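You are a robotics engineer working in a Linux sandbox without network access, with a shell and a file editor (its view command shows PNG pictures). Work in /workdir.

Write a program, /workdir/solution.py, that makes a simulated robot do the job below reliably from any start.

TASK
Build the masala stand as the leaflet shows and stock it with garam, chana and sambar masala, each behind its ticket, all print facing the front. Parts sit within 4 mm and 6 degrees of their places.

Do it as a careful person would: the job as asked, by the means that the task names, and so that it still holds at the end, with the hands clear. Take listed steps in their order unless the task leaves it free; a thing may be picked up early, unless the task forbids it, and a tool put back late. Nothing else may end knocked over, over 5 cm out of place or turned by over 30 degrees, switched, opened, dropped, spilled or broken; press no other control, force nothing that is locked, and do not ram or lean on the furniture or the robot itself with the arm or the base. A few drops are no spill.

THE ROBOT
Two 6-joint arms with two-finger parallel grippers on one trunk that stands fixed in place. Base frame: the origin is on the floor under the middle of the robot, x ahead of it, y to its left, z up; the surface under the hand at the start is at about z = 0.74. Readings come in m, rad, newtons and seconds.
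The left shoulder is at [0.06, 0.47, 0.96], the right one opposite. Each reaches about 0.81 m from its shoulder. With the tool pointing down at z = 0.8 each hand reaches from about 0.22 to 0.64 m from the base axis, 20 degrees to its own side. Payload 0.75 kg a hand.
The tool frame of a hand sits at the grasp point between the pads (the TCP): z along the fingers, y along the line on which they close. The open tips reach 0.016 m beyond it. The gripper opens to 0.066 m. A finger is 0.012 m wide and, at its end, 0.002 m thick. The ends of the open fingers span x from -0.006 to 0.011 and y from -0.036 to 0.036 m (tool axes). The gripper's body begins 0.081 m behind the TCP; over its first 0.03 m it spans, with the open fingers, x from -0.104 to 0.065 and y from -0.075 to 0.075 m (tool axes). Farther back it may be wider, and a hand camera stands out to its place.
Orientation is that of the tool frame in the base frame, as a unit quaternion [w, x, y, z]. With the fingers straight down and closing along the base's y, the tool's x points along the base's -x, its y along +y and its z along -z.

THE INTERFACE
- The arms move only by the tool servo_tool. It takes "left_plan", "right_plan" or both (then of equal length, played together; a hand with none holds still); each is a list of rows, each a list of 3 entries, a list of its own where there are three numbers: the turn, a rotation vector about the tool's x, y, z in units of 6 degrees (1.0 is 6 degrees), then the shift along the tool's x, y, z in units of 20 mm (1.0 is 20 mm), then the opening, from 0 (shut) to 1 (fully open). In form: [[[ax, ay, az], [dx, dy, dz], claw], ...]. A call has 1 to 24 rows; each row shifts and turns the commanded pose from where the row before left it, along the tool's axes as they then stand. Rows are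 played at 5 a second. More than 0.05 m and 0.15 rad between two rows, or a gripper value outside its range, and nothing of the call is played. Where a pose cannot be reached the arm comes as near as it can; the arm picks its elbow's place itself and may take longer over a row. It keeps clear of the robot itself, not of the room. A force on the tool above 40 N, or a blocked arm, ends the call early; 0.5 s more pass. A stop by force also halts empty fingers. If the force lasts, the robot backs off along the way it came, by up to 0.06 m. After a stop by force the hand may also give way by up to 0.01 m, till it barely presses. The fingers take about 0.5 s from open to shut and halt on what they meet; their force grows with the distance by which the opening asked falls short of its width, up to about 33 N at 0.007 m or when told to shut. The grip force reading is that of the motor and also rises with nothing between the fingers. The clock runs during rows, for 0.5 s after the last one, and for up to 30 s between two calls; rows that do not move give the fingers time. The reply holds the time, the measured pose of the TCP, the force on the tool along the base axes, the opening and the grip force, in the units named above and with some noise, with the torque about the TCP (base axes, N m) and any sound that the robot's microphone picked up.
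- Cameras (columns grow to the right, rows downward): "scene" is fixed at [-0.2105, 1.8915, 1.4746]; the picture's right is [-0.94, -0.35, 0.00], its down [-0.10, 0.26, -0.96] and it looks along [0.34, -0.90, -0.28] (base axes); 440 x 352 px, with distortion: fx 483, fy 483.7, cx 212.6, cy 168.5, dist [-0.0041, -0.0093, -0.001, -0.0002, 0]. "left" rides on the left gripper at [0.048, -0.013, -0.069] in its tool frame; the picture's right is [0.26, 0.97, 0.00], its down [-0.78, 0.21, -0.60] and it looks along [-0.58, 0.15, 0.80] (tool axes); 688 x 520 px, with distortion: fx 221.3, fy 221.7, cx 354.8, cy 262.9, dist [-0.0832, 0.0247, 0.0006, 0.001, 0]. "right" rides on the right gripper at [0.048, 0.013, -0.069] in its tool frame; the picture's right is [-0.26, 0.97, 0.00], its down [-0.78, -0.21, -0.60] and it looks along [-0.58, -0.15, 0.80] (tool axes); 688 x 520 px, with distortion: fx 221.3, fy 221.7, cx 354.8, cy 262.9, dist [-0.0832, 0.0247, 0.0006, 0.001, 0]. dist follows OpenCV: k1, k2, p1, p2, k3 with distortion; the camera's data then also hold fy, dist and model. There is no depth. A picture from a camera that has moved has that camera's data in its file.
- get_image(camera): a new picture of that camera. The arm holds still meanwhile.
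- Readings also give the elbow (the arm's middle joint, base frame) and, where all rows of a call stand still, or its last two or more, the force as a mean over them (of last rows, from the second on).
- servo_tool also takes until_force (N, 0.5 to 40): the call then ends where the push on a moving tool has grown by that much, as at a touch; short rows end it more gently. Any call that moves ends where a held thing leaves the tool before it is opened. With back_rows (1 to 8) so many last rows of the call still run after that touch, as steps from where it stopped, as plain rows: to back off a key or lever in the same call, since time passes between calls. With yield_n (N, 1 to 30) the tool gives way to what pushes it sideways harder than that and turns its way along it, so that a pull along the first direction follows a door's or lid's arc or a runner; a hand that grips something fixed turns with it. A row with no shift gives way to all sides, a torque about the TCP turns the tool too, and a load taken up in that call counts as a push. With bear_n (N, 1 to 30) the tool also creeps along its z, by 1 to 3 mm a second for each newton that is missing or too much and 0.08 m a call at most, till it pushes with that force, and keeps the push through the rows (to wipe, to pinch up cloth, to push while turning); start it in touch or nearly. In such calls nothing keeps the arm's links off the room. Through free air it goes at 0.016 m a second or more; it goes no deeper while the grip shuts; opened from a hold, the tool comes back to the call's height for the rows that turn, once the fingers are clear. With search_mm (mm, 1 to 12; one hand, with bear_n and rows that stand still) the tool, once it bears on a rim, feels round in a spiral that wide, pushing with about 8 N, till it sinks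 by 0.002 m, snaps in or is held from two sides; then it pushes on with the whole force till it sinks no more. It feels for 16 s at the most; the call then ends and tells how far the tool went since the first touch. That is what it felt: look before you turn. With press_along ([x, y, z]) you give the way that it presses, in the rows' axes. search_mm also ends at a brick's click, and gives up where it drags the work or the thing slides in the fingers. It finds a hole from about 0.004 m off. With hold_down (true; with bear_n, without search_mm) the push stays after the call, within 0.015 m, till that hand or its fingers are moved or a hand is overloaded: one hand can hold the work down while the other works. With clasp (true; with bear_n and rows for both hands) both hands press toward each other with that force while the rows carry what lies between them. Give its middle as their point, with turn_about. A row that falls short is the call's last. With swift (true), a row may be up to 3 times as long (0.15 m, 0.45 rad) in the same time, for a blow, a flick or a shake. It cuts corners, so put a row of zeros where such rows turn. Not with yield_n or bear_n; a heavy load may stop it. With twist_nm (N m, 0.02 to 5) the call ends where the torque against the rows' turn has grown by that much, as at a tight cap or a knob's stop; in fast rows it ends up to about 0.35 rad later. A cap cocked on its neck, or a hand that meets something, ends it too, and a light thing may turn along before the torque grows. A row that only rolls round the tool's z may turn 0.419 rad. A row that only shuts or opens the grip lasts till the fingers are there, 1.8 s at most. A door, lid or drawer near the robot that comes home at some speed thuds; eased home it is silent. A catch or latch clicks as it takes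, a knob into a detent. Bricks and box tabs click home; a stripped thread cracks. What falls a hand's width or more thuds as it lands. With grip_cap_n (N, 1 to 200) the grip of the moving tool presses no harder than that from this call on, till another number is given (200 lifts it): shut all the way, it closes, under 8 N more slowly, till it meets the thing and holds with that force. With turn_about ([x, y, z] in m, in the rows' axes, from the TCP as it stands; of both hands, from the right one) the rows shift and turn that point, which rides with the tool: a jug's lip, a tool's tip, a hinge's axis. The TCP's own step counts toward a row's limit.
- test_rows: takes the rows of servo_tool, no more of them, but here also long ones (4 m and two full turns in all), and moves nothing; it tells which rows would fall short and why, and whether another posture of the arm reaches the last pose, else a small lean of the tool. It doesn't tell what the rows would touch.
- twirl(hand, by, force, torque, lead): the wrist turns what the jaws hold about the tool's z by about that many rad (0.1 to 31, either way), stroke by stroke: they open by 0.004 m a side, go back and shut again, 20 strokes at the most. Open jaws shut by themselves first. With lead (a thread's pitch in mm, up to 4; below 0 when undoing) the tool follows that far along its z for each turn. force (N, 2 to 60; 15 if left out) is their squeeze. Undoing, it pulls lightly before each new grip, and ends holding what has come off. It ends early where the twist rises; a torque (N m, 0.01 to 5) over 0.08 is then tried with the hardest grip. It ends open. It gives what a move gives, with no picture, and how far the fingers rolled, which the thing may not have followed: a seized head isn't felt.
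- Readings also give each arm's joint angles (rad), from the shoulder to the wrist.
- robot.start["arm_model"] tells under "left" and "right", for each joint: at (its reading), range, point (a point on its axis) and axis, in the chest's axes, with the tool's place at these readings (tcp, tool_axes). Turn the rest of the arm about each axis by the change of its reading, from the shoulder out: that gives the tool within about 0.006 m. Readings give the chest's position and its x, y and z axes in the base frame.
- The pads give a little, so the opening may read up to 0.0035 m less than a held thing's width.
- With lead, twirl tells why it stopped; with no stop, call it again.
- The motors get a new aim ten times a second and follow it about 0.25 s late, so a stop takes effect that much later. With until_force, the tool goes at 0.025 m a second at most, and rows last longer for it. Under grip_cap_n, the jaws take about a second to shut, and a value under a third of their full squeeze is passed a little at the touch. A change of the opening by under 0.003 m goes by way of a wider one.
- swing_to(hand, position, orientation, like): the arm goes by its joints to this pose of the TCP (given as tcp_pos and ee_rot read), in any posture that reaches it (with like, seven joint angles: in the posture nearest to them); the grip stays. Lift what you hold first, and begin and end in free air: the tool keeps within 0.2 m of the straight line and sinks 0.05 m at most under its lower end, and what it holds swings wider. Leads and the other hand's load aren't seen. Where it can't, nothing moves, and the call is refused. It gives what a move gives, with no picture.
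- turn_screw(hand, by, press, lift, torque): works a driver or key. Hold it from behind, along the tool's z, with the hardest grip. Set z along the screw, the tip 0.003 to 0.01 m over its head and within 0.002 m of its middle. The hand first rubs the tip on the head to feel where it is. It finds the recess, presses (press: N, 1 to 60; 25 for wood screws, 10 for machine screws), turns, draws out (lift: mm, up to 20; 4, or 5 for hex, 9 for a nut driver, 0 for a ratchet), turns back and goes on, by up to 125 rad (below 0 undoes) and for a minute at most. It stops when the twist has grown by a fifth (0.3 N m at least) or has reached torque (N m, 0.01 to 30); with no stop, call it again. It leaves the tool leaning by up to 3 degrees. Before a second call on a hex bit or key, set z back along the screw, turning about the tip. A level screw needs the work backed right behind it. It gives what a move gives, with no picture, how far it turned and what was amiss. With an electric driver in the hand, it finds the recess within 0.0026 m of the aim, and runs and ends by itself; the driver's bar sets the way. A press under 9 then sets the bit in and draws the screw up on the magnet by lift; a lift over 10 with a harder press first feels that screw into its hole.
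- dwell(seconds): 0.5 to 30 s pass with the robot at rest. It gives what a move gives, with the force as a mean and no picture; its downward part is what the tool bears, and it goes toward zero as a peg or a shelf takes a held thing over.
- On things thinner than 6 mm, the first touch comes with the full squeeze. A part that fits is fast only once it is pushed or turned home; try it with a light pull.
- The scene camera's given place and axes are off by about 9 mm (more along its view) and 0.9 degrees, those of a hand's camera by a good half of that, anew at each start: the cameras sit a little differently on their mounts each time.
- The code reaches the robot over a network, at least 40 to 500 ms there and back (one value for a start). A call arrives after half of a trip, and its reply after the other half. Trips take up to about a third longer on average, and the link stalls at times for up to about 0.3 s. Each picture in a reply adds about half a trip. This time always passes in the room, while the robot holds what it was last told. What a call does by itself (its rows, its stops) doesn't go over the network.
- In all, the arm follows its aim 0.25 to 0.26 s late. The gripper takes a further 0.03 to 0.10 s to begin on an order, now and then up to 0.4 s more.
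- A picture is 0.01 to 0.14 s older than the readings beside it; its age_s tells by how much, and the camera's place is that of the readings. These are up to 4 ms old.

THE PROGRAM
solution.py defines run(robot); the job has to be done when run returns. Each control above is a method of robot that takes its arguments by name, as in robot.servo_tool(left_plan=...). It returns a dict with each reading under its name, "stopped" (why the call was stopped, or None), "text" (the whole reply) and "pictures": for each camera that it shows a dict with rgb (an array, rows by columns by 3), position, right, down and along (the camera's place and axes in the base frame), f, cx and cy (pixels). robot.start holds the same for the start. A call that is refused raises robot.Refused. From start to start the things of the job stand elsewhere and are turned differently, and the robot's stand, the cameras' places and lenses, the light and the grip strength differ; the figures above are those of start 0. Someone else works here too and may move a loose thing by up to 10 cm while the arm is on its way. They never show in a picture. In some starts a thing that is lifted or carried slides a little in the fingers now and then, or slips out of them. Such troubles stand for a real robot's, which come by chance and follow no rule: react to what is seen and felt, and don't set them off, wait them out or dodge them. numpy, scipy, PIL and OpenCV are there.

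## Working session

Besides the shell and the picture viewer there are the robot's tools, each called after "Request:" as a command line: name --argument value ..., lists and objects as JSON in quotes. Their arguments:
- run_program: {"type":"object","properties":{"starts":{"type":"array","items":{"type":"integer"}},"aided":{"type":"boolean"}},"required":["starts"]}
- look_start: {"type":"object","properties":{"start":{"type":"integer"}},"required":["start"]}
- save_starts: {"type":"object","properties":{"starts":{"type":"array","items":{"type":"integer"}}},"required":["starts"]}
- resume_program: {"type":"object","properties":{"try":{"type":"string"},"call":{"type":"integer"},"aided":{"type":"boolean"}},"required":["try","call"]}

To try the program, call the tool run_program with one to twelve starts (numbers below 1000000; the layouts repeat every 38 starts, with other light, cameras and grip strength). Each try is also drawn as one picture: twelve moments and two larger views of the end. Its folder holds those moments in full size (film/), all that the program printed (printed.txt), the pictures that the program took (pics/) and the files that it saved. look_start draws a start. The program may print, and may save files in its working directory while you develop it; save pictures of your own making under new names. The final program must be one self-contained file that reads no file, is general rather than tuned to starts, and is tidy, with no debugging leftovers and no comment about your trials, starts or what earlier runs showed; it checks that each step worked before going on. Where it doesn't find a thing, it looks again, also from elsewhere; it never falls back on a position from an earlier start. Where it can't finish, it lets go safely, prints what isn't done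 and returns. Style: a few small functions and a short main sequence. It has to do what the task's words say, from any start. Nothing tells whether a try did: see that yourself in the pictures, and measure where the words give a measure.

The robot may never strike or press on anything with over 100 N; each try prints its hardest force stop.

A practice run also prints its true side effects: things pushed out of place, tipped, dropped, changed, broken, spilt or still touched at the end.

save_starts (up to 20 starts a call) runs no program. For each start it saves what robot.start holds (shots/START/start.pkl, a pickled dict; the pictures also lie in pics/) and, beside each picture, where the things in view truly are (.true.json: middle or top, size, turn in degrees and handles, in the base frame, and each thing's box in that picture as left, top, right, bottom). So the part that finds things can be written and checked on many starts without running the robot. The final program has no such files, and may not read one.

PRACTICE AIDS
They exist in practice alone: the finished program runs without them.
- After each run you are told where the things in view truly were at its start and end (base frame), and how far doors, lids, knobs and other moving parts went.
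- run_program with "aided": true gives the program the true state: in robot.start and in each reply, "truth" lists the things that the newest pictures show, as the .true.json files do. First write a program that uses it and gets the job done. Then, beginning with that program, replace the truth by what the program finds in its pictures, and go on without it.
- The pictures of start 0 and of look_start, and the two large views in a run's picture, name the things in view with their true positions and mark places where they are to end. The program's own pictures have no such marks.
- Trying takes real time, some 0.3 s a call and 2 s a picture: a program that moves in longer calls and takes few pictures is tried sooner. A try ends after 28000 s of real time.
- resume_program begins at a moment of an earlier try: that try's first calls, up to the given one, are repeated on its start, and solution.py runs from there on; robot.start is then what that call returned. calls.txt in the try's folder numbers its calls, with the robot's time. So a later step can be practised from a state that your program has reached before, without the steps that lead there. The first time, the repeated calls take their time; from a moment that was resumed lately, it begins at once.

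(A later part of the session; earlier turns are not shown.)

```bash
cd /workdir; cat src/e_fit.py src/f_find.py src/g_hand.py
```

```text
# ---------------------------------------------------------------- fitting shapes to pictures

def spread(along, height, tip, yaw):
    """How far something may be off, in mm and degrees, along and about its own axes."""
    return np.array([along * MM, along * MM, height * MM, tip * DEG, tip * DEG, yaw * DEG]) + 1e-7


FIXED, STEADY, ON_TABLE = spread(0, 0, 0, 0), spread(0.4, 0.4, 0.07, 0.07), spread(10, 0, 0, 10)


def camera_rates(view):
    """How the view's camera moves with each of its arm's errors."""
    arm = view.arm
    back = inv(arm.camera_pose(view.q))
    steps = np.eye(len(arm.errors)) * 1e-6
    return np.array([to_vector(arm.camera_pose(view.q, arm.errors + step) @ back) for step in steps]).T / 1e-6


def adjust(views, spreads, scene=(), radii=(4, 3, 2, 1.5), slack=STEADY, arms=()):
    """Moves things, cameras and the errors of the named arms until the edges agree with the pictures.

    spreads names the things to fit. Returns for each, at each of its visible edge points, whether an edge is there."""
    things, scene = list(spreads), {*spreads, *scene}
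    widths = [*spreads.values()] + [slack] * len(views) + [ERROR_SPREAD] * len(arms)
    scale = np.concatenate(widths)
    column = dict(zip([*things, *views, *arms], np.split(np.arange(len(scale)), np.cumsum([len(w) for w in widths]))))
    state = np.concatenate([np.zeros(6 * len(things))] + [view.slack for view in views] + [arm.errors for arm in arms])
    present = {view.arm: view for view in views if view.q is view.arm.q}

    def motion(item):
        """How a thing or a view's camera moves with the unknowns."""
        rates, item = np.zeros((6, len(scale))), present.get(item, item)
        if item in column:
            rates[:, column[item]] = twist_map(item.camera if item in views else item.pose @ item.pivot)
        if item in views and item.arm in arms:
            rates[:, column[item.arm]] = camera_rates(item)
        return rates + motion(item.carrier) if isinstance(item, Thing) else rates

    for radius in radii:
        terms, hits = [], {thing: [] for thing in things}
        for view in views:
            own = motion(view)
            for thing in things:
                points, ways = view.edge_points(thing, scene)
                if len(points):
                    rows, offsets, found = view.match(points, ways, radius)
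                    hits[thing] += list(found & (np.abs(offsets) < 0.8))
                    terms.append((motion(thing) - own, rows[found], offsets[found]))
        step = np.zeros(len(scale))
        for softness in (radius, radius / 2, radius / 4):
            matrix, target = np.diag(scale ** -2), -state * scale ** -2
            for rates, rows, offsets in terms:
                weighted = rows.T / (1 + ((offsets - rows @ (rates @ step)) / softness) ** 2)
                matrix += rates.T @ (weighted @ rows) @ rates
                target += rates.T @ (weighted @ offsets)
            step = scale * np.linalg.solve(matrix * np.outer(scale, scale), scale * target)
        state = state + step
        for thing in things:
            thing.local = thing.local @ thing.pivot @ from_vector(step[column[thing]]) @ inv(thing.pivot)
        for arm in arms:
            arm.errors = state[column[arm]]
        for view in views:
            view.slack = state[column[view]]
            view.place()
        for arm, view in present.items():
            arm.drift = view.camera @ inv(arm.camera_pose(view.q))
    return hits


def share(hits):
    return sum(hits) / (len(hits) + 5)


def scan(thing, views, scene, span, step, turns, tolerance):
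    """Slides and turns a thing, with what rides on it, over the table or in the grip; returns its best pose at each turn, best first."""
    start, results = thing.pose, []
    plane = start @ thing.pivot @ turn(0, np.pi / 2 * isinstance(thing.carrier, Arm))
    line = np.arange(-span, span + step / 2, step)
    moves = np.array([(x, y, 0) for x in line for y in line]) @ plane[:3, :3].T
    group = thing.group(scene)
    for angle in turns:
        thing.put(plane @ turn(2, angle) @ inv(plane) @ start, thing.carrier)
        total, count = np.zeros(len(moves)), 10
        for view, member in itertools.product(views, group):
            points, ways = view.edge_points(member, {*scene, *group}, spacing=10)
            if len(points):
                along = view.project(points + 1e-4 * ways) - view.project(points)
                way = np.round(np.arctan2(along[:, 1], along[:, 0]) / np.pi * 8).astype(int) % 8
                u, v = np.moveaxis(view.project(points + moves[:, None]).round().astype(int), -1, 0)
                u, v = u.clip(0, view.free.shape[1] - 1), v.clip(0, view.free.shape[0] - 1)
                near = 1 - np.minimum(view.edge_distance[way, v, u] / np.float32(4 * tolerance), 1)
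                total += np.where(view.free[v, u], near, 0.25).sum(1)
                count += len(points)
        results.append((total.max() / count, shift(*moves[total.argmax()]) @ thing.pose))
    thing.put(start, thing.carrier)
    return [pose for _, pose in sorted(results, key=lambda result: -result[0])]


def best_fit(thing, views, scene, trials):
    """Fits a thing from each trial (pose, spread, head start) with the cameras held, and keeps the best; returns its share."""
    fits = []
    for pose, freedom, bonus in trials:
        thing.put(pose, thing.carrier)
        hits = adjust(views, dict.fromkeys(thing.group(scene), FIXED) | {thing: freedom}, scene, (4, 3, 2, 1.5), FIXED)
        fit = share(sum(hits.values(), []))
        fits.append((fit + bonus, fit, thing.local))
    _, fit, thing.local = max(fits, key=lambda option: option[0])
    return fit


def lock_on(base, view, turns):
    """Finds the base near its pose in a view whose camera may be far off; returns how well, and where it shows."""
    best = 0, base.pose
    for pose in scan(base, [view], [], 0.048, 0.004, turns, 7)[:6]:
        trial = Thing(base.name, base.shape, pose)
        hits = adjust([view], {trial: spread(20, 15, 3, 6)}, [], (8, 7, 6, 5, 4, 3, 2, 2), FIXED)[trial]
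        if share(hits) > best[0] and len(hits) > 150:
            best = share(hits), trial.pose
    return best


# ---------------------------------------------------------------- finding things

CELL = 0.003
GRID_X, GRID_Y = np.arange(0.12, 1.0, CELL), np.arange(-0.95, 0.95, CELL)
# For each kind: its shape, its colour, and the height at which a cut through it shows that colour from all sides.
KINDS = {"base": (BASE, "maroon", 0.05), "sign": (SIGN, "maroon", 0.07), "rail": (RAIL, "cream", 0.02),
         "divider rack": (DIVIDER_RACK, "wood", 0.022), "ticket rack": (TICKET_RACK, "wood", 0.02),
         "post rack": (POST_RACK, "wood", 0.04), **{colour: (BOX, colour, 0.11) for colour in (*LANES, "other")}}
RACKED = {"divider rack": ("divider", DIVIDER, [planar(x * MM, 0, 90 * DEG, 0.006) for x in (-54, -18, 18, 54)]),
          "ticket rack": ("ticket", TICKET, [shift(0, y * MM, 0.006) for y in (-40, 0, 40)]),
          "post rack": ("post", POST, [shift(0, y * MM, 0.006) for y in (-25, 25)])}
# Points that are printed on a thing's front, plain points to compare them with, and the change of colour that tells print.
PRINTS = {BOX: (block(range(-30, 31, 6), [-19], (100, 103, 106)), block((-36, -32, 32, 36), [-19], (76, 82, 88)), (4, 0, 6)),
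          TICKET: (block(range(-12, 13, 3), [-2], (20, 24, 28)), block((-26, -23, 23, 26), [-2], (20, 25, 30)), (0, 0, 12)),
          SIGN: (block(range(-120, 121, 20), [-12], (15, 55)), block(range(-120, 121, 20), [0], [70]), (0, 4, -4))}


def votes(views, colour, height, scene=()):
    """A map of the level at this height: the share of the views in which each cell has the colour."""
    cells = np.stack(np.meshgrid(GRID_X, GRID_Y, [TABLE + height], indexing="ij"), -1)[:, :, 0]
    yes, seen = np.zeros((2, *cells.shape[:2]), np.float32)
    for view in views:
        rays = cells - view.camera[:3, 3]
        steep = (-rays[..., 2] / np.linalg.norm(rays, axis=2) - 0.35).clip(0)
        pixels = view.project(cells)
        weight = steep * view.shows(pixels)
        yes += weight * sample(np.float32(view.coloured(colour)), pixels)
        seen += weight
    for thing in scene:
        if thing.pose[2, 3] + thing.shape.high[2] > TABLE + height - 0.03:
            outline = (apply(thing.pose, thing.shape.corners)[:, 1::-1] - (GRID_Y[0], GRID_X[0])) / CELL
            cv2.fillConvexPoly(yes, cv2.convexHull(outline.round().astype(np.int32)), 0)
    return yes / (seen + 0.03)


def candidates(views, kind, scene, count):
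    """Poses at which a patch of the kind's colour and size lies, likeliest first."""
    shape, colour, height = KINDS[kind]
    chart = cv2.morphologyEx(votes(views, colour, height, scene), cv2.MORPH_CLOSE, np.ones((7, 7) if kind in RACKED else (5, 5)))
    half = shape.high[:2]
    line = np.arange(-(size := int((np.hypot(*half) + 0.012) / CELL)), size + 1) * CELL
    angles, scores = np.arange(0, 180, 3 if half[0] > 0.1 else 6) * DEG, []
    for angle in angles:
        local = np.stack(np.meshgrid(line, line, indexing="ij"), -1) @ turn(2, angle)[:2, :2]
        outside = (np.abs(local) - half).max(2)
        inner, ring = outside < 0, (outside > 0.003) & (outside < 0.012)
        scores.append(cv2.filter2D(chart, -1, np.float32(inner / inner.sum() - 0.6 * ring / ring.sum())))
    score, way = np.max(scores, 0), np.argmax(scores, 0)
    for _ in range(count):
        i, j = np.unravel_index(score.argmax(), score.shape)
        if score[i, j] < 0.2:
            return
        yield planar(GRID_X[i], GRID_Y[j], angles[way[i, j]])
        score[np.hypot(GRID_X[:, None] - GRID_X[i], GRID_Y - GRID_Y[j]) < 0.035] = 0


def pin_down(thing, views, scene, span, turns):
    """Settles a thing, with what rides on it, from a rough pose; returns how well it fits the pictures."""
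    views = sorted(views, key=lambda view: -len(view.edge_points(thing, [])[0]))[:5]
    thing.put(scan(thing, views, scene, span, 0.0015, np.array(turns) * DEG, 4)[0], thing.carrier)
    hits = adjust(views, dict.fromkeys(thing.group(scene), FIXED) | {thing: ON_TABLE}, scene, (3, 2, 2, 1.5))
    return np.mean([share(hit) for hit in hits.values()])


def tint(thing, views, scene, colour):
    """How much of the rim of a thing's top shows this colour."""
    points = apply(thing.pose, block((-0.8, -0.4, 0, 0.4, 0.8), (-0.7, 0.7), (1,)) / MM * thing.shape.high)
    hits = [sample(np.float32(view.coloured(colour)), view.project(points))[view.visible(points, scene)] for view in views]
    return np.concatenate(hits + [[0]]).mean()


def confirm(thing, views, scene, wide):
    """Settles a thing near its rough pose; returns how well it fits, or 0 unless the pictures and the other things bear it out."""
    span, sweep = (0.033, 33) if wide else (0.012, 6)
    turns = [a + b for a in ((0, 180) if thing.shape is DIVIDER_RACK else (0,)) for b in range(-sweep, sweep + 1, 3)]
    fit = pin_down(thing, views, scene, span, turns)
    overlap = -Obstacles([other for other in scene if not other.rides(thing)]).gap([(thing.shape, thing.pose)])
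    return fit * (fit > 0.6 and overlap < 0.002 and tint(thing, views, scene, KINDS[thing.name][1]) > 0.15)


def discover(views, kind, scene, wanted, wide):
    """Adds to the scene up to so many things of a kind that the views show."""
    for pose in candidates(views, kind, scene, wanted + 2):
        group = [Thing(kind, KINDS[kind][0], pose)]
        if kind in RACKED:
            name, shape, seats = RACKED[kind]
            group += [Thing(name, shape, seat, group[0]) for seat in seats]
        if confirm(group[0], views, scene + group, wide):
            scene += group
            wanted -= 1
            if not wanted:
                return


def relocate(thing, views, scene):
    """Finds a thing that has been moved over the table, taking it to be turned as little as can be."""
    old = thing.pose
    found = [pose for pose in candidates(views, thing.name, [other for other in scene if not other.rides(thing)], 4)
             if np.linalg.norm(pose[:2, 3] - old[:2, 3]) < 0.25]
    for wide in (False, True):
        fits = [(0, old)]
        for pose in [old] + found:
            thing.local = pose @ turn(2, np.pi * (pose[:3, 0] @ old[:3, 0] < 0))
            fits.append((confirm(thing, views, scene, wide), thing.local))
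        fit, thing.local = max(fits, key=lambda option: option[0])
        if fit:
            return True
    return False


def faces(thing, views, scene):
    """For each sight of a broad face: how plainly it shows (below zero for the back), and its colours where print would be and beside."""
    marked, plain, _ = PRINTS[thing.shape]
    for view, side in itertools.product(views, (1, -1)):
        pose = thing.pose @ turn(2, (1 - side) * np.pi / 2)
        ray = view.camera[:3, 3] - apply(pose, marked.mean(0))
        if -ray @ pose[:3, 1] > 0.15 * np.linalg.norm(ray):
            groups = [points[view.visible(points, scene)] for points in (apply(pose, marked), apply(pose, plain))]
            if min(map(len, groups)) > 3:
                colours = [sample(view.rgb, view.project(points)).mean(0) / view.arm.white for points in groups]
                yield -side * ray @ pose[:3, 1] / (ray @ ray), *[colour / colour.max() for colour in colours]


def facing(thing, views, scene):
    """Above zero as far as the views show print on the thing's front, below as far as on its back."""
    change = PRINTS[thing.shape][2]
    return sum(weight * np.clip((marked - plain) @ change - 1, -1, 1) for weight, marked, plain in faces(thing, views, scene))


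def greenness(thing, views, scene):
    red, green, _ = sum(abs(weight) * plain for weight, _, plain in faces(thing, views, scene))
    return green / red


def find_table(views, scene):
    corners = np.concatenate([apply(thing.pose, thing.shape.corners) for thing in scene])
    table = Thing("table", TABLE_TOP, planar(corners[:, 0].min() + 0.32, (corners[:, 1].min() + corners[:, 1].max()) / 2, 0))
    table.local = scan(table, views, scene, 0.12, 0.004, np.arange(-2, 3) * DEG, 5)[0]
    adjust(views, {table: ON_TABLE}, scene, (6, 4, 3, 2))
    return table


# ---------------------------------------------------------------- moving a hand

FULL_WIDTH, FULL_SQUEEZE = 0.066, 200
FRICTION = np.array([1.5, 8.5, 6, 1.5, 2, 2.5]) * 0.001
SAG = np.array([0, 1.15, 0.6, 0, 3, 0]) * 0.001
LOAD_FRICTION = np.array([0, 1.15, 0, 0, 0, 0]) * 0.001
FOREARM_SHAPE = Shape(brick(80, 80, 330, z=-300))
FINGER = np.array([(-2, 0, 16), (8, 0, 16), (-2, 2.5, 16), (8, 2.5, 16), (-27, 6, -50), (29, 6, -50), (-27, 22, -50), (29, 22, -50),
                   (-20, 32, -42), (23, 32, -42), (-20, 7, -81), (20, 7, -81), (-20, 32, -81), (20, 32, -81)]) * MM


@functools.cache
def hand_shape(width_mm):
    body = [block((-30, 27), (-75, 75), (-115, -81)), block((-35, 35), (-38, 38), (-200, -115)),
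            prism((-24, 24), (-27, -115), (-27, -150), (-105, -150), (-105, -97)),
            prism((-26, 26), (27, -81), (27, -105), (66, -105), (68, -78), (56, -62), (40, -72))]
    return Shape(*both_fingers(FINGER, width_mm * MM), *body)


def bounds(shape, pose):
    middle, half = apply(pose, (shape.high + shape.low) / 2), np.abs(pose[:3, :3]) @ (shape.high - shape.low) / 2
    return middle - half, middle + half


def gap_from(points, shape, reach):
    points = points[((points > shape.low - reach) & (points < shape.high + reach)).all(1)]
    return shape.gaps(points).min(initial=reach)


class Obstacles:
    """Things as they stand now, ready for distance checks."""

    def __init__(self, things):
        self.solids = [(thing, inv(thing.pose)) for thing in things]
        self.low, self.high = np.swapaxes([bounds(thing.shape, thing.pose) for thing in things], 0, 1)

    def near(self, solids, reach):
        """The things within reach of the given shapes at their poses, each with its distance; below zero where they overlap."""
        for shape, pose in solids:
            low, high = bounds(shape, pose)
            for k in np.flatnonzero(((low - reach < self.high) & (high + reach > self.low)).all(1)):
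                thing, back = self.solids[k]
                gap = min(gap_from(apply(back @ pose, shape.edges[0][::2]), thing.shape, reach),
                          gap_from(apply(inv(back @ pose), thing.shape.edges[0][::2]), shape, reach))
                if gap < reach:
                    yield thing, gap

    def gap(self, solids, reach=0.03):
        return min((gap for _, gap in self.near(solids, reach)), default=reach)

    def clear(self, solids, reach):
        return not any(self.near(solids, reach))


def apart(start, end):
    """Roughly how far the hand travels between two sets of joint readings."""
    return np.abs(end - start) @ (0.6, 0.6, 0.45, 0.25, 0.3, 0.25)


def steps_to(start, end, length):
    """Joint readings on the even way from start to end, about so far apart at the tool."""
    count = int(apart(start, end) / length / 1.5) + 1
    return list(start + np.outer(np.arange(1, count + 1) / count, end - start))


def straightened(stops, clear):
    """Joint readings along a way, without the stops that can be skipped and with a pause at the others."""
    last = next(k for k in range(len(stops) - 1, 0, -1) if k == 1 or clear(stops[0], stops[k]))
    return steps_to(stops[0], stops[last], 0.04) + ([stops[last]] + straightened(stops[last:], clear) if stops[last + 1:] else [])


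class Hand(Arm):
    """An arm that can be moved, with what it holds."""

    def __init__(self, robot, name, side):
        super().__init__(name, side)
        self.robot, self.opening, self.held = robot, FULL_WIDTH, None
        self.way, self.drift = np.zeros(6), np.eye(4)
        self.read(robot.start)
        self.order = self.forward(self.q)

    @property
    def pose(self):
        return self.drift @ self.true_pose(self.q)

    def read(self, reply):
        pose = shift(*reply[self.name + "_tcp_pos"])
        pose[:3, :3] = Rotation.from_quat(np.roll(reply[self.name + "_ee_rot"], -1)).as_matrix()
        self.q, self.width = self.backward(pose), reply[self.name + "_grip_width"]
        self.force, self.reply = np.array(reply[self.name + "_wrist_force"]), reply

    def look(self):
        view = View(self, self.robot.get_image(camera=self.name)["pictures"][self.name], self.width)
        self.q, view.drift = view.q, self.drift
        view.place()
        self.view = view
        return view

    def within_limits(self, q):
        return (q > JOINT_LOW).all() and (q < JOINT_HIGH).all()

    def solids(self, q, width, load=None):
        """The shapes of the hand, its forearm and its load, with their poses at these joint readings."""
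        _, wrist, tool = self.drift @ shift(*self.errors[6:9]) @ self.links(q + self.joint_errors(q, self.errors))
        return [(hand_shape(2 * round(width / MM / 2)), tool), (FOREARM_SHAPE, wrist)] + ([(load[0], tool @ load[1])] if load else [])

    def solids_at(self, tools, width):
        return [solid for tool in tools for solid in self.solids(self.solve(inv(self.drift) @ tool), width)]

    def body(self):
        return [Thing(self.name, shape, pose) for shape, pose in self.solids(self.q, self.width)]

    def send(self, orders, **options):
        """Plays joint orders as rows; returns why it stopped early, or None."""
        poses = [self.order]
        for q in orders:
            poses += between(poses[-1], self.forward(q), 0.045, 0.14)
        steps = [to_vector(inv(a) @ b) for a, b in zip(poses, poses[1:])]
        rows = [[(s[3:] / (6 * DEG)).tolist(), (s[:3] / 0.02).tolist(), self.opening / FULL_WIDTH] for s in steps]
        for first in range(0, len(rows), 24):
            reply = self.robot.servo_tool(**{self.name + "_plan": rows[first:first + 24]}, **options)
            self.read(reply)
            self.order = self.forward(self.q) if reply["stopped"] else poses[min(first + 24, len(rows))]
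            self.check_hold()
            if reply["stopped"]:
                return reply["stopped"]

    def check_hold(self):
        thing = self.held
        if thing and self.width < thickness(thing.shape) - 0.0028:
            self.held = None
            thing.put(thing.pose, None)
            raise Trouble(f"the {thing.name} slipped out of the fingers", thing)

    def order_for(self, q):
        """The order that brings each joint to q against its weight and, the way it now moves, its friction."""
        return q + self.way * FRICTION + (self.way * LOAD_FRICTION - SAG) * weight_torques(q)

    def follow(self, path, free=True, **options):
        """Moves through joint readings. In free air, where it ends up tells where its order really stands."""
        orders, last = [], self.q
        for q in path:
            self.way = np.where(np.abs(q - last) > np.minimum(FRICTION / 2, 0.0025), np.sign(q - last), self.way)
            orders.append(self.order_for(q))
            last = q
        stopped = self.send(orders + [orders[-1]] * (1 + (len(path) > 2)), **options)
        if free and not stopped:
            self.order = self.order @ from_vector(0.65 * to_vector(inv(self.order) @ self.forward(self.order_for(self.q))))
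        return stopped

    def glide(self, goal, step=0.015, **options):
        """Moves the tool along a straight line."""
        return self.follow(self.solve(inv(self.drift) @ np.array(between(self.pose, goal, step))), **options)

    def grip(self, opening, squeeze=FULL_SQUEEZE):
        self.opening = opening
        self.send([self.backward(self.order)] * 3, grip_cap_n=squeeze)

    def raised(self, q, size):
        """Joint readings at random about so far above these, and toward the shoulder."""
        pose = self.true_pose(q)
        inward = (self.shoulder - pose[:3, 3]) * (1, 1, 0)
        q = self.solve(shift(*size * (np.random.rand() * 2 * inward + np.random.randn(3) * 0.35 + (0, 0, 0.8))) @ pose)
        return (q + size * np.random.randn(6) * (0, 0, 0, 1, 1.5, 0)).clip(JOINT_LOW + 0.03, JOINT_HIGH - 0.03)

    def route(self, goal, obstacles):
        """A way through the joints from here to the goal that keeps clear of the obstacles. Ways are grown from both ends till two meet."""
        load = self.held and (self.held.shape, self.held.local)
        ends, care = np.array([self.q, goal]), 1
        gaps = np.array([obstacles.gap(self.solids(q, self.width, load)) for q in ends])

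        def clear(start, end):
            margin = lambda q: min(0.01 + 0.015 * care, *(gaps - 0.002 + 0.09 * care * apart(q, ends)))
            return all(obstacles.clear(self.solids(q, self.width, load), margin(q)) for q in np.random.permutation(steps_to(start, end, 0.015)))

        ways = [[self.q]], [[goal]]
        for attempt in range(1500):
            care, side = np.clip(1.3 - attempt / 700, 0, 1), attempt % 2
            way = ways[side][int(len(ways[side]) * np.random.rand() ** 2)]
            part, size = np.random.rand(2) ** 2 * min(attempt / 20, 1) * (0.5, 0.25)
            stop = self.raised(way[-1] + part * (ends[1 - side] - way[-1]), size) if attempt else self.q
            if not attempt or clear(way[-1], stop):
                ways[side].append(way + [stop])
                other = min(ways[1 - side], key=lambda other: apart(other[-1], stop) * np.random.uniform(1, 2))
                if clear(stop, other[-1]):
                    return straightened((way + [stop] + other[::-1])[::1 - 2 * side], clear)
        raise Trouble(f"the {self.name} hand finds no clear way")

    def go(self, goal, obstacles):
        stopped = self.follow(self.route(goal, obstacles))
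        self.drift = np.eye(4)
        if stopped:
            raise Trouble(f"the {self.name} hand was stopped: {stopped}")
```

```bash
cd /workdir; cat src/h_room.py src/i_plan.py
```

```text
# ---------------------------------------------------------------- the room and looking at it

WALL_VIEW = 0.55, 0.3, 1.2, 0, 65
REST = 0.30, 0.58, 1.15, 0, 0
SURVEY = [(0.30, 0.10, 1.06, 0, 0), (0.40, 0.16, 1.06, 75, 0), (0.47, 0.18, 1.06, -15, 10), (0.56, 0.36, 1.08, 0, 12),
          (0.54, 0.62, 1.08, -50, 5), (0.42, 0.44, 1.08, 0, -5), (0.30, 0.40, 1.08, 0, -5)]
STOCK = {"sign": 1, **dict.fromkeys(RACKED, 1), "rail": 1, "other": 2, **dict.fromkeys(LANES, 3)}


class Room:
    """Both hands, everything that has been found, and the steps of the job."""

    def __init__(self, robot):
        self.hands = [Hand(robot, "left", 1), Hand(robot, "right", -1)]
        self.things, self.steps, self.passes = [], leaflet_steps(), {}
        self.base = self.table = None
        self.fixtures = [Thing("table", Shape(brick(900, 1900, 40, x=600, z=-40)), shift(z=TABLE)),
                         Thing("deck", DECK, shift(z=TABLE)), Thing("mast", Shape(brick(300, 130, 900, x=-70)), shift(z=TABLE))]

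    def named(self, *names):
        return [thing for thing in self.things if thing.name in names]

    def loose(self):
        """The parts that stand on the table by themselves, and so can be stood aside."""
        return [thing for thing in self.named(*MOVABLE) if not thing.carrier]

    def other(self, hand):
        return self.hands[hand is self.hands[0]]

    def scene(self):
        """All that may hide something from a camera."""
        return self.things + self.fixtures[1:] + [part for hand in self.hands for part in hand.body()]

    def obstacles(self, hand, without=(), alone=False):
        """All that a hand must keep clear of; alone, without the other arm."""
        things = [thing for thing in self.things if thing.carrier is not hand and thing not in without]
        return Obstacles(self.fixtures + things + ([] if alone else self.other(hand).body()))

    def travel(self, hand, q):
        """Takes a hand to these joint readings, after moving the other one out of its way."""
        other = self.other(hand)
        load = hand.held and (hand.held.shape, hand.held.local)
        sweep = [solid for step in steps_to(hand.q, q, 0.05) for solid in hand.solids(step, hand.width, load)]
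        if not other.held and not Obstacles(other.body()).clear(sweep, 0.06):
            self.rest(other)
        hand.go(q, self.obstacles(hand))

    def stance(self, hand, x, y, z, heading, tilt):
        return hand.solve(aim(x, y * hand.side, z, heading * hand.side, tilt))

    def rest(self, hand):
        hand.go(self.stance(hand, *REST), self.obstacles(hand))


def outlook(bearing, slope, distance, roll):
    """A pose from which a camera sees the origin in the clear part of its picture.

    It looks along the bearing, so far from straight down and rolled about its line of sight."""
    return aim(0, 0, 0, bearing, slope, roll) @ shift(z=-distance) @ turn(1, 12 * DEG)


OUTLOOKS = np.array([outlook(*option) for option in itertools.product(
    range(0, 360, 15), (25, 40, 55, 70), (0.16, 0.21, 0.27, 0.34, 0.42), (-50, 0, 50))])


def clearness(view, thing, scene):
    """How well a view fixes the thing within the plane of its broad face, in pixels for each mm."""
    points, ways = view.edge_points(thing, scene)
    if len(points) < 10:
        return 0
    rows = view.edge_rates(points, ways)[0] @ twist_map(thing.pose @ shift(z=0.02))[:, [0, 2, 4]] / (1, 1, thing.shape.high[0] + 0.03)
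    return np.sqrt(np.linalg.eigvalsh(rows.T @ rows)[0].clip(0)) * MM


def vantage(hand, thing, scene, around, merit):
    """Joint readings, clear of what is around, from which the hand's camera sees a broad face of the thing best."""
    places = shift(*apply(thing.pose, thing.shape.high * (0, 0, 0.5))) @ OUTLOOKS
    tools = places @ shift(*-hand.mount[:3, 3])
    rays = OUTLOOKS[:, :3, 3]
    promise = np.abs(rays @ thing.pose[:3, 1]) / (rays ** 2).sum(1) - 0.3 * hand.strain(tools, 0.6) + np.random.rand(len(rays))
    stances = [hand.q, *hand.solve(tools[np.argsort(-promise)[:np.isfinite(promise).sum()]])]
    view, options = copy.copy(hand.view), [(0, hand.q)]
    view.drift, view.slack = np.eye(4), np.zeros(6)
    for view.q in itertools.islice((q for q in stances if around.clear(hand.solids(q, hand.width), 0.04)), 40):
        view.place()
        options.append((merit(view, thing, scene) - 0.1 * np.abs(view.q - hand.q).max(), view.q))
    return max(options, key=lambda option: option[0])


def calibrate_cameras(room):
    """Sees the fingers against the wall, to learn where each camera sits and what white is to it."""
    for hand in room.hands[::-1]:
        for lift in (0, 0.06, -0.04):
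            room.travel(hand, room.stance(hand, *np.add(WALL_VIEW, (0, 0, lift, 0, 200 * abs(lift)))))
            views = []
            for opening in (FULL_WIDTH, 0.02):
                hand.grip(opening)
                views.append(hand.look())
            hand.mount, fit = fit_mount(hand, views)
            if fit > 0.7:
                break
        else:
            raise Trouble(f"the {hand.name} camera does not show the fingers")
        hand.white = np.float32(np.median(views[0].rgb[20:150].reshape(-1, 3), 0))
        hand.grip(0.002)


def views_of(room, hand, point):
    """Pictures of a place from above, with the arm in differing postures."""
    views, heading = [], np.arctan2(*(point - hand.shoulder)[1::-1]) / DEG
    for bearing, steep, roll in ((0, 10, 0), (30, 20, 60), (-30, 20, -60), (0, 45, -30), (-15, 30, 80)):
        options = itertools.product(range(steep, 66, 5), np.arange(0.26, 0.62, 0.03))
        for slope, distance in sorted(options, key=lambda option: option[1] + option[0] * 0.004):
            tool = shift(*point) @ outlook(heading + bearing * hand.side, slope, distance, roll * hand.side) @ shift(*-hand.mount[:3, 3])
            if tool[2, 3] > 1.0 and hand.within_limits(hand.solve(tool)):
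                room.travel(hand, hand.solve(tool))
                views.append(hand.look())
                break
    return views


def rough_base(views):
    """The middle of the broad maroon patch, and the way its sides run."""
    patch = cv2.GaussianBlur(votes(views, "maroon", 0.05), (0, 0), 2) > 0.6
    patch = cv2.morphologyEx(np.uint8(patch), cv2.MORPH_OPEN, cv2.getStructuringElement(cv2.MORPH_ELLIPSE, (25, 25)))
    if not patch.any():
        raise Trouble("the base is not to be seen")
    outline = max(cv2.findContours(patch, cv2.RETR_LIST, cv2.CHAIN_APPROX_SIMPLE)[0], key=cv2.contourArea)
    (column, row), _, angle = cv2.minAreaRect(outline)
    return planar(GRID_X[0] + row * CELL, GRID_Y[0] + column * CELL, -angle * DEG)


def calibrate_arms(room, views):
    """Finds the base, and from the way it shows in many pictures, the errors of both arms."""
    pose = rough_base(views)
    base = Thing("base", BASE, pose)
    close = [view for hand in room.hands for view in views_of(room, hand, pose[:3, 3] + (0, 0, 0.04))]
    turns = np.array([-9, -6, -3, 0, 3, 6, 9]) * DEG
    for view, quarter in itertools.product(close, range(4)):
        fit, shown = lock_on(base, view, turns + quarter * np.pi / 2)
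        if fit > 0.72:
            break
    base.local = planar(*shown[:2, 3], yaw_of(shown))
    locked = []
    for view in close:
        fit, shown = lock_on(base, view, turns)
        if fit > 0.72:
            view.slack = to_vector(inv(view.camera) @ base.pose @ inv(shown) @ view.camera)
            view.place()
            locked.append(view)
    if any(sum(view.arm is hand for view in locked) < 2 for hand in room.hands):
        raise Trouble("the base could not be measured")
    adjust(locked, {base: ON_TABLE}, radii=(3, 3, 2, 2, 1.5), arms=room.hands)
    for view in views + close:
        view.place()
    room.base, room.things = base, [base]
    return close


def overview(room, offset):
    views = []
    for hand in room.hands:
        for stance in SURVEY:
            room.travel(hand, room.stance(hand, *np.add(stance, offset)))
            views.append(hand.look())
    return views


def take_stock(room, views):
    """Lists the things that the views show; returns the kinds of which some are missing."""
    for wide, (kind, count) in itertools.product((False, True), STOCK.items()):
        if len(room.named(kind)) < count:
            discover(views, kind, room.things, count - len(room.named(kind)), wide)
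    return [kind for kind, count in STOCK.items() if len(room.named(kind)) < count]


def read_print(room, thing, views):
    """Finds which face of a thing is its front, looking from nearer if need be."""
    for _ in range(3):
        if abs(facing(thing, views, room.things)) > 1.2:
            break
        plainness = lambda view, *_: sum(abs(weight) for weight, *_ in faces(thing, [view], room.things))
        options = [(*vantage(hand, thing, room.things, room.obstacles(hand, alone=True), plainness), hand) for hand in room.hands]
        _, q, hand = max(options, key=lambda option: option[0])
        room.travel(hand, q)
        observe(room, [hand])
        views.append(hand.view)
    if facing(thing, views, room.things) < 0:
        thing.local = thing.local @ turn(2, np.pi)


def survey(room):
    """Looks over the whole table and lists what stands on it."""
    room.things = []
    for hand in room.hands:
        hand.errors = np.zeros(len(ERROR_SPREAD))
    calibrate_cameras(room)
    above = overview(room, 0)
    views = above + calibrate_arms(room, above)
    if take_stock(room, views):
        views += overview(room, (-0.04, 0.07, 0.02, 20, 6))
    if missing := take_stock(room, views):
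        raise Trouble("not found on the table: " + ", ".join(missing))
    adjust(views, {thing: FIXED if thing.carrier else ON_TABLE for thing in room.things}, radii=(3, 2, 1.5), arms=room.hands)
    room.table = find_table(above, room.things)
    room.things.append(Thing("leaflet", LEAFLET, room.table.pose @ shift(0.13, 0.395, 0)))
    for thing in room.named("sign", "ticket", *LANES):
        read_print(room, thing, views)
    for ticket, name in zip(sorted(room.named("ticket"), key=lambda thing: greenness(thing, views, room.things)), LANES):
        ticket.name = name + " ticket"
    note("surveyed", views_all=views)


# ---------------------------------------------------------------- choosing grasps

PAD = shift(0.003, 0, 0.010)
BACK_OFF = shift(z=-0.05)
# Where on its broad face a part may be pinched (x and z in mm), and what speaks against that point.
PINCHES = {BOX: [(0, 95, 0), (-22, 95, 0.2), (22, 95, 0.2), (-25, 60, 0.6), (25, 60, 0.6), (-22, 15, 1), (22, 15, 1), (0, 102, 1)],
           DIVIDER: [(62, 97, 0.1), (35, 86, 0), (5, 75, 0.6), (-35, 60, 1.2), (70, 50, 1.5), (-70, 30, 2), (0, 15, 1)],
           TICKET: [(0, 32, 0), (-16, 32, 0.6), (16, 32, 0.6), (-19, 12, 1), (19, 12, 1)],
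           POST: [(0, 172, 0), (0, 140, 0.3), (0, 90, 0.8)],
           RAIL: [(0, 16, 0), (-20, 16, 0.8), (20, 16, 0.8), (-45, 16, 2.5), (45, 16, 2.5), (0, 6, 1)],
           SIGN: [(0, 54, 0), (-20, 54, 1), (20, 54, 1), (0, 16, 1)]}
TILTS = (0, 10, 20, 28, 35, 40, 45, 52, 60, 75, 90, 110, 135, 160)
# How far the fingers open beyond a part, how much of that has to be free (mm), and what speaks against so little.
OPENINGS = ((24, 24, 0), (12, 12, 0.3), (10, 0, 5))
MEETINGS = np.array([planar(x, y, yaw * DEG, z) @ turn(1, lean * DEG) for x in (0.28, 0.38) for y in (-0.12, 0, 0.12)
                     for z in (1.08, 1.16) for yaw in range(0, 360, 30) for lean in (0, -30, 30)])
LEAN_COST = 2 * np.abs(MEETINGS[:, 2, 0])
HANDOVER_COST, BLOCKER_COST = 3, 8

Access = collections.namedtuple("Access", "cost opening blockers")
Plan = collections.namedtuple("Plan", "cost thing source chain target tools blockers")
Swing = collections.namedtuple("Swing", "cost thing hand grasp way tools blockers")


def cheapest(options):
    return min(options, key=lambda option: option[0])


def pinch(x, z, tilt, flip):
    """The tool's pose on a part, with the pads at this point of its broad face."""
    return shift(x * MM, 0, z * MM) @ turn(1, (180 - tilt) * DEG) @ turn(2, flip * np.pi) @ inv(PAD)


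@functools.cache
def grasps_on(shape):
    """All tool poses at which the hand can hold a part, and what speaks against each."""
    part, found = Obstacles([Thing("part", shape, np.eye(4))]), []
    tilts = {sign * tilt for tilt in TILTS for sign in (1, -1)}
    for (x, z, cost), tilt, flip, quarter in itertools.product(PINCHES[shape], sorted(tilts), (0, 1), range(1 + (shape is POST))):
        pose = turn(2, quarter * np.pi / 2) @ pinch(x, z, tilt, flip)
        inside = shape.gaps(apply(pose @ PAD, [(0, 0.4 * thickness(shape), -0.03)])).min() < 0
        if part.clear([(hand_shape(round(thickness(shape) / MM) + 24), pose)], 0.006):
            found.append((pose, cost + abs(tilt) / 90 + inside))
    return tuple(map(np.array, zip(*found)))


class Station:
    """A pose at which a part is taken up or set down. It is reached from rise above, and the part is let go at drop."""

    def __init__(self, room, thing, pose, rise=0.04, drop=0, cost=0):
        self.shape, self.pose, self.rise, self.drop, self.cost = thing.shape, pose, rise, drop, cost
        self.obstacles = Obstacles(room.fixtures + [other for other in room.things if other is not thing])

    def strain(self, hand, grasps, spare=1.0):
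        tools = self.pose @ grasps
        return hand.strain(np.array([tools, shift(z=self.rise) @ tools, tools @ BACK_OFF]), spare).max(0) + self.cost

    def access(self, hand, grasp, loose=(), least=0.003):
        """How wide the fingers can open here, and which of the loose parts would first have to be stood aside."""
        tool, width = shift(z=1.3 * self.drop) @ self.pose @ grasp, thickness(self.shape)
        best = Access(np.inf, width + 0.01, [])
        for spare, free, cost in OPENINGS[1:] if self.drop else OPENINGS:
            if cost < best.cost:
                blockers = list(dict(self.obstacles.near(hand.solids_at([tool, tool @ BACK_OFF], width + free * MM), least)))
                if all(thing in loose for thing in blockers):
                    best = cheapest([best, Access(cost + BLOCKER_COST * len(blockers), width + spare * MM, blockers)])
        return best


def meeting(room, thing, holds):
    """The best pose in the air at which both hands can have the part in these grasps, or None."""
    middle = shift(*-np.mean([(grasp @ PAD)[:3, 3] for grasp in holds.values()], 0))
    poses = MEETINGS @ middle
    costs = LEAN_COST + sum(hand.strain(np.array([poses @ grasp, poses @ grasp @ BACK_OFF])).max(0) for hand, grasp in holds.items())
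    around = Obstacles(room.fixtures + [other for other in room.things if other is not thing])
    for k in np.argsort(costs)[:min(12, np.isfinite(costs).sum())]:
        left, right = (hand.solids_at([poses[k] @ holds[hand]], thickness(thing.shape) + 0.024) for hand in room.hands)
        if not Obstacles([Thing("hand", *solid) for solid in left]).clear(right, 0.007):
            return None
        if around.clear([*left, *right, (thing.shape, poses[k])], 0.04):
            return poses[k]


def handover_costs(room, grasps):
    """For each grasp of the left hand and each of the right one, what it costs to pass the part between them."""
    if grasps.tobytes() not in room.passes:
        pads = (grasps @ PAD)[:, :3, 3]
        poses = MEETINGS[:, None] @ np.array([shift(*-pad) for pad in pads]) @ grasps
        left, right = (np.float32(hand.strain(poses, 1.5) + LEAN_COST[:, None] / 2) for hand in room.hands)
        costs = np.array([(row[:, None] + right).min(0) for row in left.T]) + HANDOVER_COST
        tips, backs = (np.linalg.norm(points[:, None] - points, axis=2) for points in (pads, (grasps @ shift(z=-0.09))[:, :3, 3]))
        room.passes[grasps.tobytes()] = np.float32(np.where((tips > 0.025) & (backs > 0.125), costs + 0.2 / (backs + 0.01), np.inf))
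    return room.passes[grasps.tobytes()]


def cheapest_chain(starts, passes, ends):
    """The best sequence of (hand, grasp) with up to three handovers, and its cost."""
    values = [ends]
    for _ in range(3):
        values.append(np.array([(passes + values[-1][1]).min(1), (passes.T + values[-1][0]).min(1)]))
    totals = starts + values
    count, side, k = np.unravel_index(totals.argmin(), totals.shape)
    chain = [(side, k)]
    for value in values[:count][::-1]:
        side, k = 1 - side, ((passes.T if side else passes)[k] + value[1 - side]).argmin()
        chain.append((side, k))
    return totals.min(), chain


def plan(room, thing, targets, loose=()):
    """The cheapest chain of hands and grasps that takes a part from where it is to one of the target stations."""
    grasps, own = grasps_on(thing.shape)
    held = np.zeros(len(grasps), bool)
    if thing.carrier in room.hands:
        grasps, own, held = np.r_[grasps, [inv(thing.local)]], np.r_[own, 0], np.r_[held, True]
        source, starts = None, np.array([np.where(held & (thing.carrier is hand), 0, np.inf) for hand in room.hands])
    else:
        source = Station(room, thing, thing.pose)
        starts = np.array([source.strain(hand, grasps) + own / 2 for hand in room.hands])
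    ends = np.array([[target.strain(hand, grasps, np.where(held, 0.4, 1)[:, None]) + own for hand in room.hands] for target in targets])
    passes, known = handover_costs(room, grasps) + np.float32(own[:, None] + own) / 2, {}
    while True:
        cost, chain = cheapest_chain(starts, passes, ends.min(0))
        if np.isinf(cost):
            return Plan(cost, thing, None, [], None, [], [])
        best = ends[:, chain[-1][0], chain[-1][1]].argmin()
        stops = [(source, *chain[0], starts)] * bool(source) + [(targets[best], *chain[-1], ends[best])]
        pairs = [dict(pair) for pair in zip(chain, chain[1:])]
        if fresh := [stop for stop in stops if stop[:3] not in known]:
            station, side, k, costs = fresh[0]
            known[station, side, k] = station.access(room.hands[side], grasps[k], loose, 0.001 if held[k] else 0.003)
            costs[side, k] += known[station, side, k].cost
        elif bad := next((pair for pair in pairs if meeting(room, thing, {room.hands[i]: grasps[pair[i]] for i in pair}) is None), None):
            passes[bad[0], bad[1]] = np.inf
        else:
            return Plan(cost, thing, source, [(room.hands[side], grasps[k]) for side, k in chain], targets[best],
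                        [station.pose @ grasps[k] for station, _, k, _ in stops], sum((known[stop[:3]].blockers for stop in stops), []))


def swings():
    """Ways to get the open fingers slantwise around one end of a box and swing it round or draw it in: cost, grasp, and the box's way."""
    for slant, end, side in itertools.product((15, 25, 33, 40, 46), (0, np.pi), (1, -1)):
        hook, angle = 12 - slant / 8, -side * slant * DEG
        span = thickness(BOX) / np.cos(angle) + hook * MM * abs(np.tan(angle))
        corner = turn(2, end) @ shift(BOX.high[0], side * BOX.high[1]) @ turn(2, angle) @ shift(y=-side * span / 2)
        for cost, pivot, degrees, draw in ((0, -0.04, max(slant, 28), 0.02), (0.5, -0.04, max(slant, 28), 0), (1, 0, max(slant, 28), 0), (2, -0.04, 15, 0.06)):
            middle = turn(2, end) @ shift(pivot)
            way = [shift(*corner[:3, 0] * draw * part) @ middle @ turn(2, -side * degrees * DEG * part) @ inv(middle) for part in np.linspace(0, 1, 5)]
            for z, tilt, flip in itertools.product((55, 75, 95), (40, 50, 60, 70, 80), (0, 1)):
                yield cost + slant / 8 + z / 100, corner @ pinch(6 - hook, z, -tilt, flip), np.array(way)


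def plan_swing(room, box, loose=()):
    """The best swing for a box that stands too far off for a square grasp."""
    options, best = [], Swing(np.inf, box, None, None, None, [], [])
    for (cost, grasp, way), hand in itertools.product(swings(), room.hands):
        tools = box.pose @ np.array([grasp @ BACK_OFF, *(way @ grasp), way[-1] @ grasp @ BACK_OFF])
        options.append(Swing(cost + hand.strain(tools, 0.3).max(), box, hand, grasp, way, tools, []))
    around = Obstacles(room.fixtures + [other for other in room.things if other is not box])
    for option in sorted(options, key=lambda option: option.cost):
        if option.cost < best.cost and Obstacles([box]).clear(option.hand.solids_at(option.tools[:2], FULL_WIDTH), 0.001):
            solids = option.hand.solids_at(option.tools, FULL_WIDTH) + [(BOX, shift(z=0.01) @ pose) for pose in box.pose @ option.way[1:]]
            blockers = list(dict(around.near(solids, 0.003)))
            if all(thing in loose for thing in blockers):
                best = cheapest([best, option._replace(cost=option.cost + BLOCKER_COST * len(blockers), blockers=blockers)])
    return best
```

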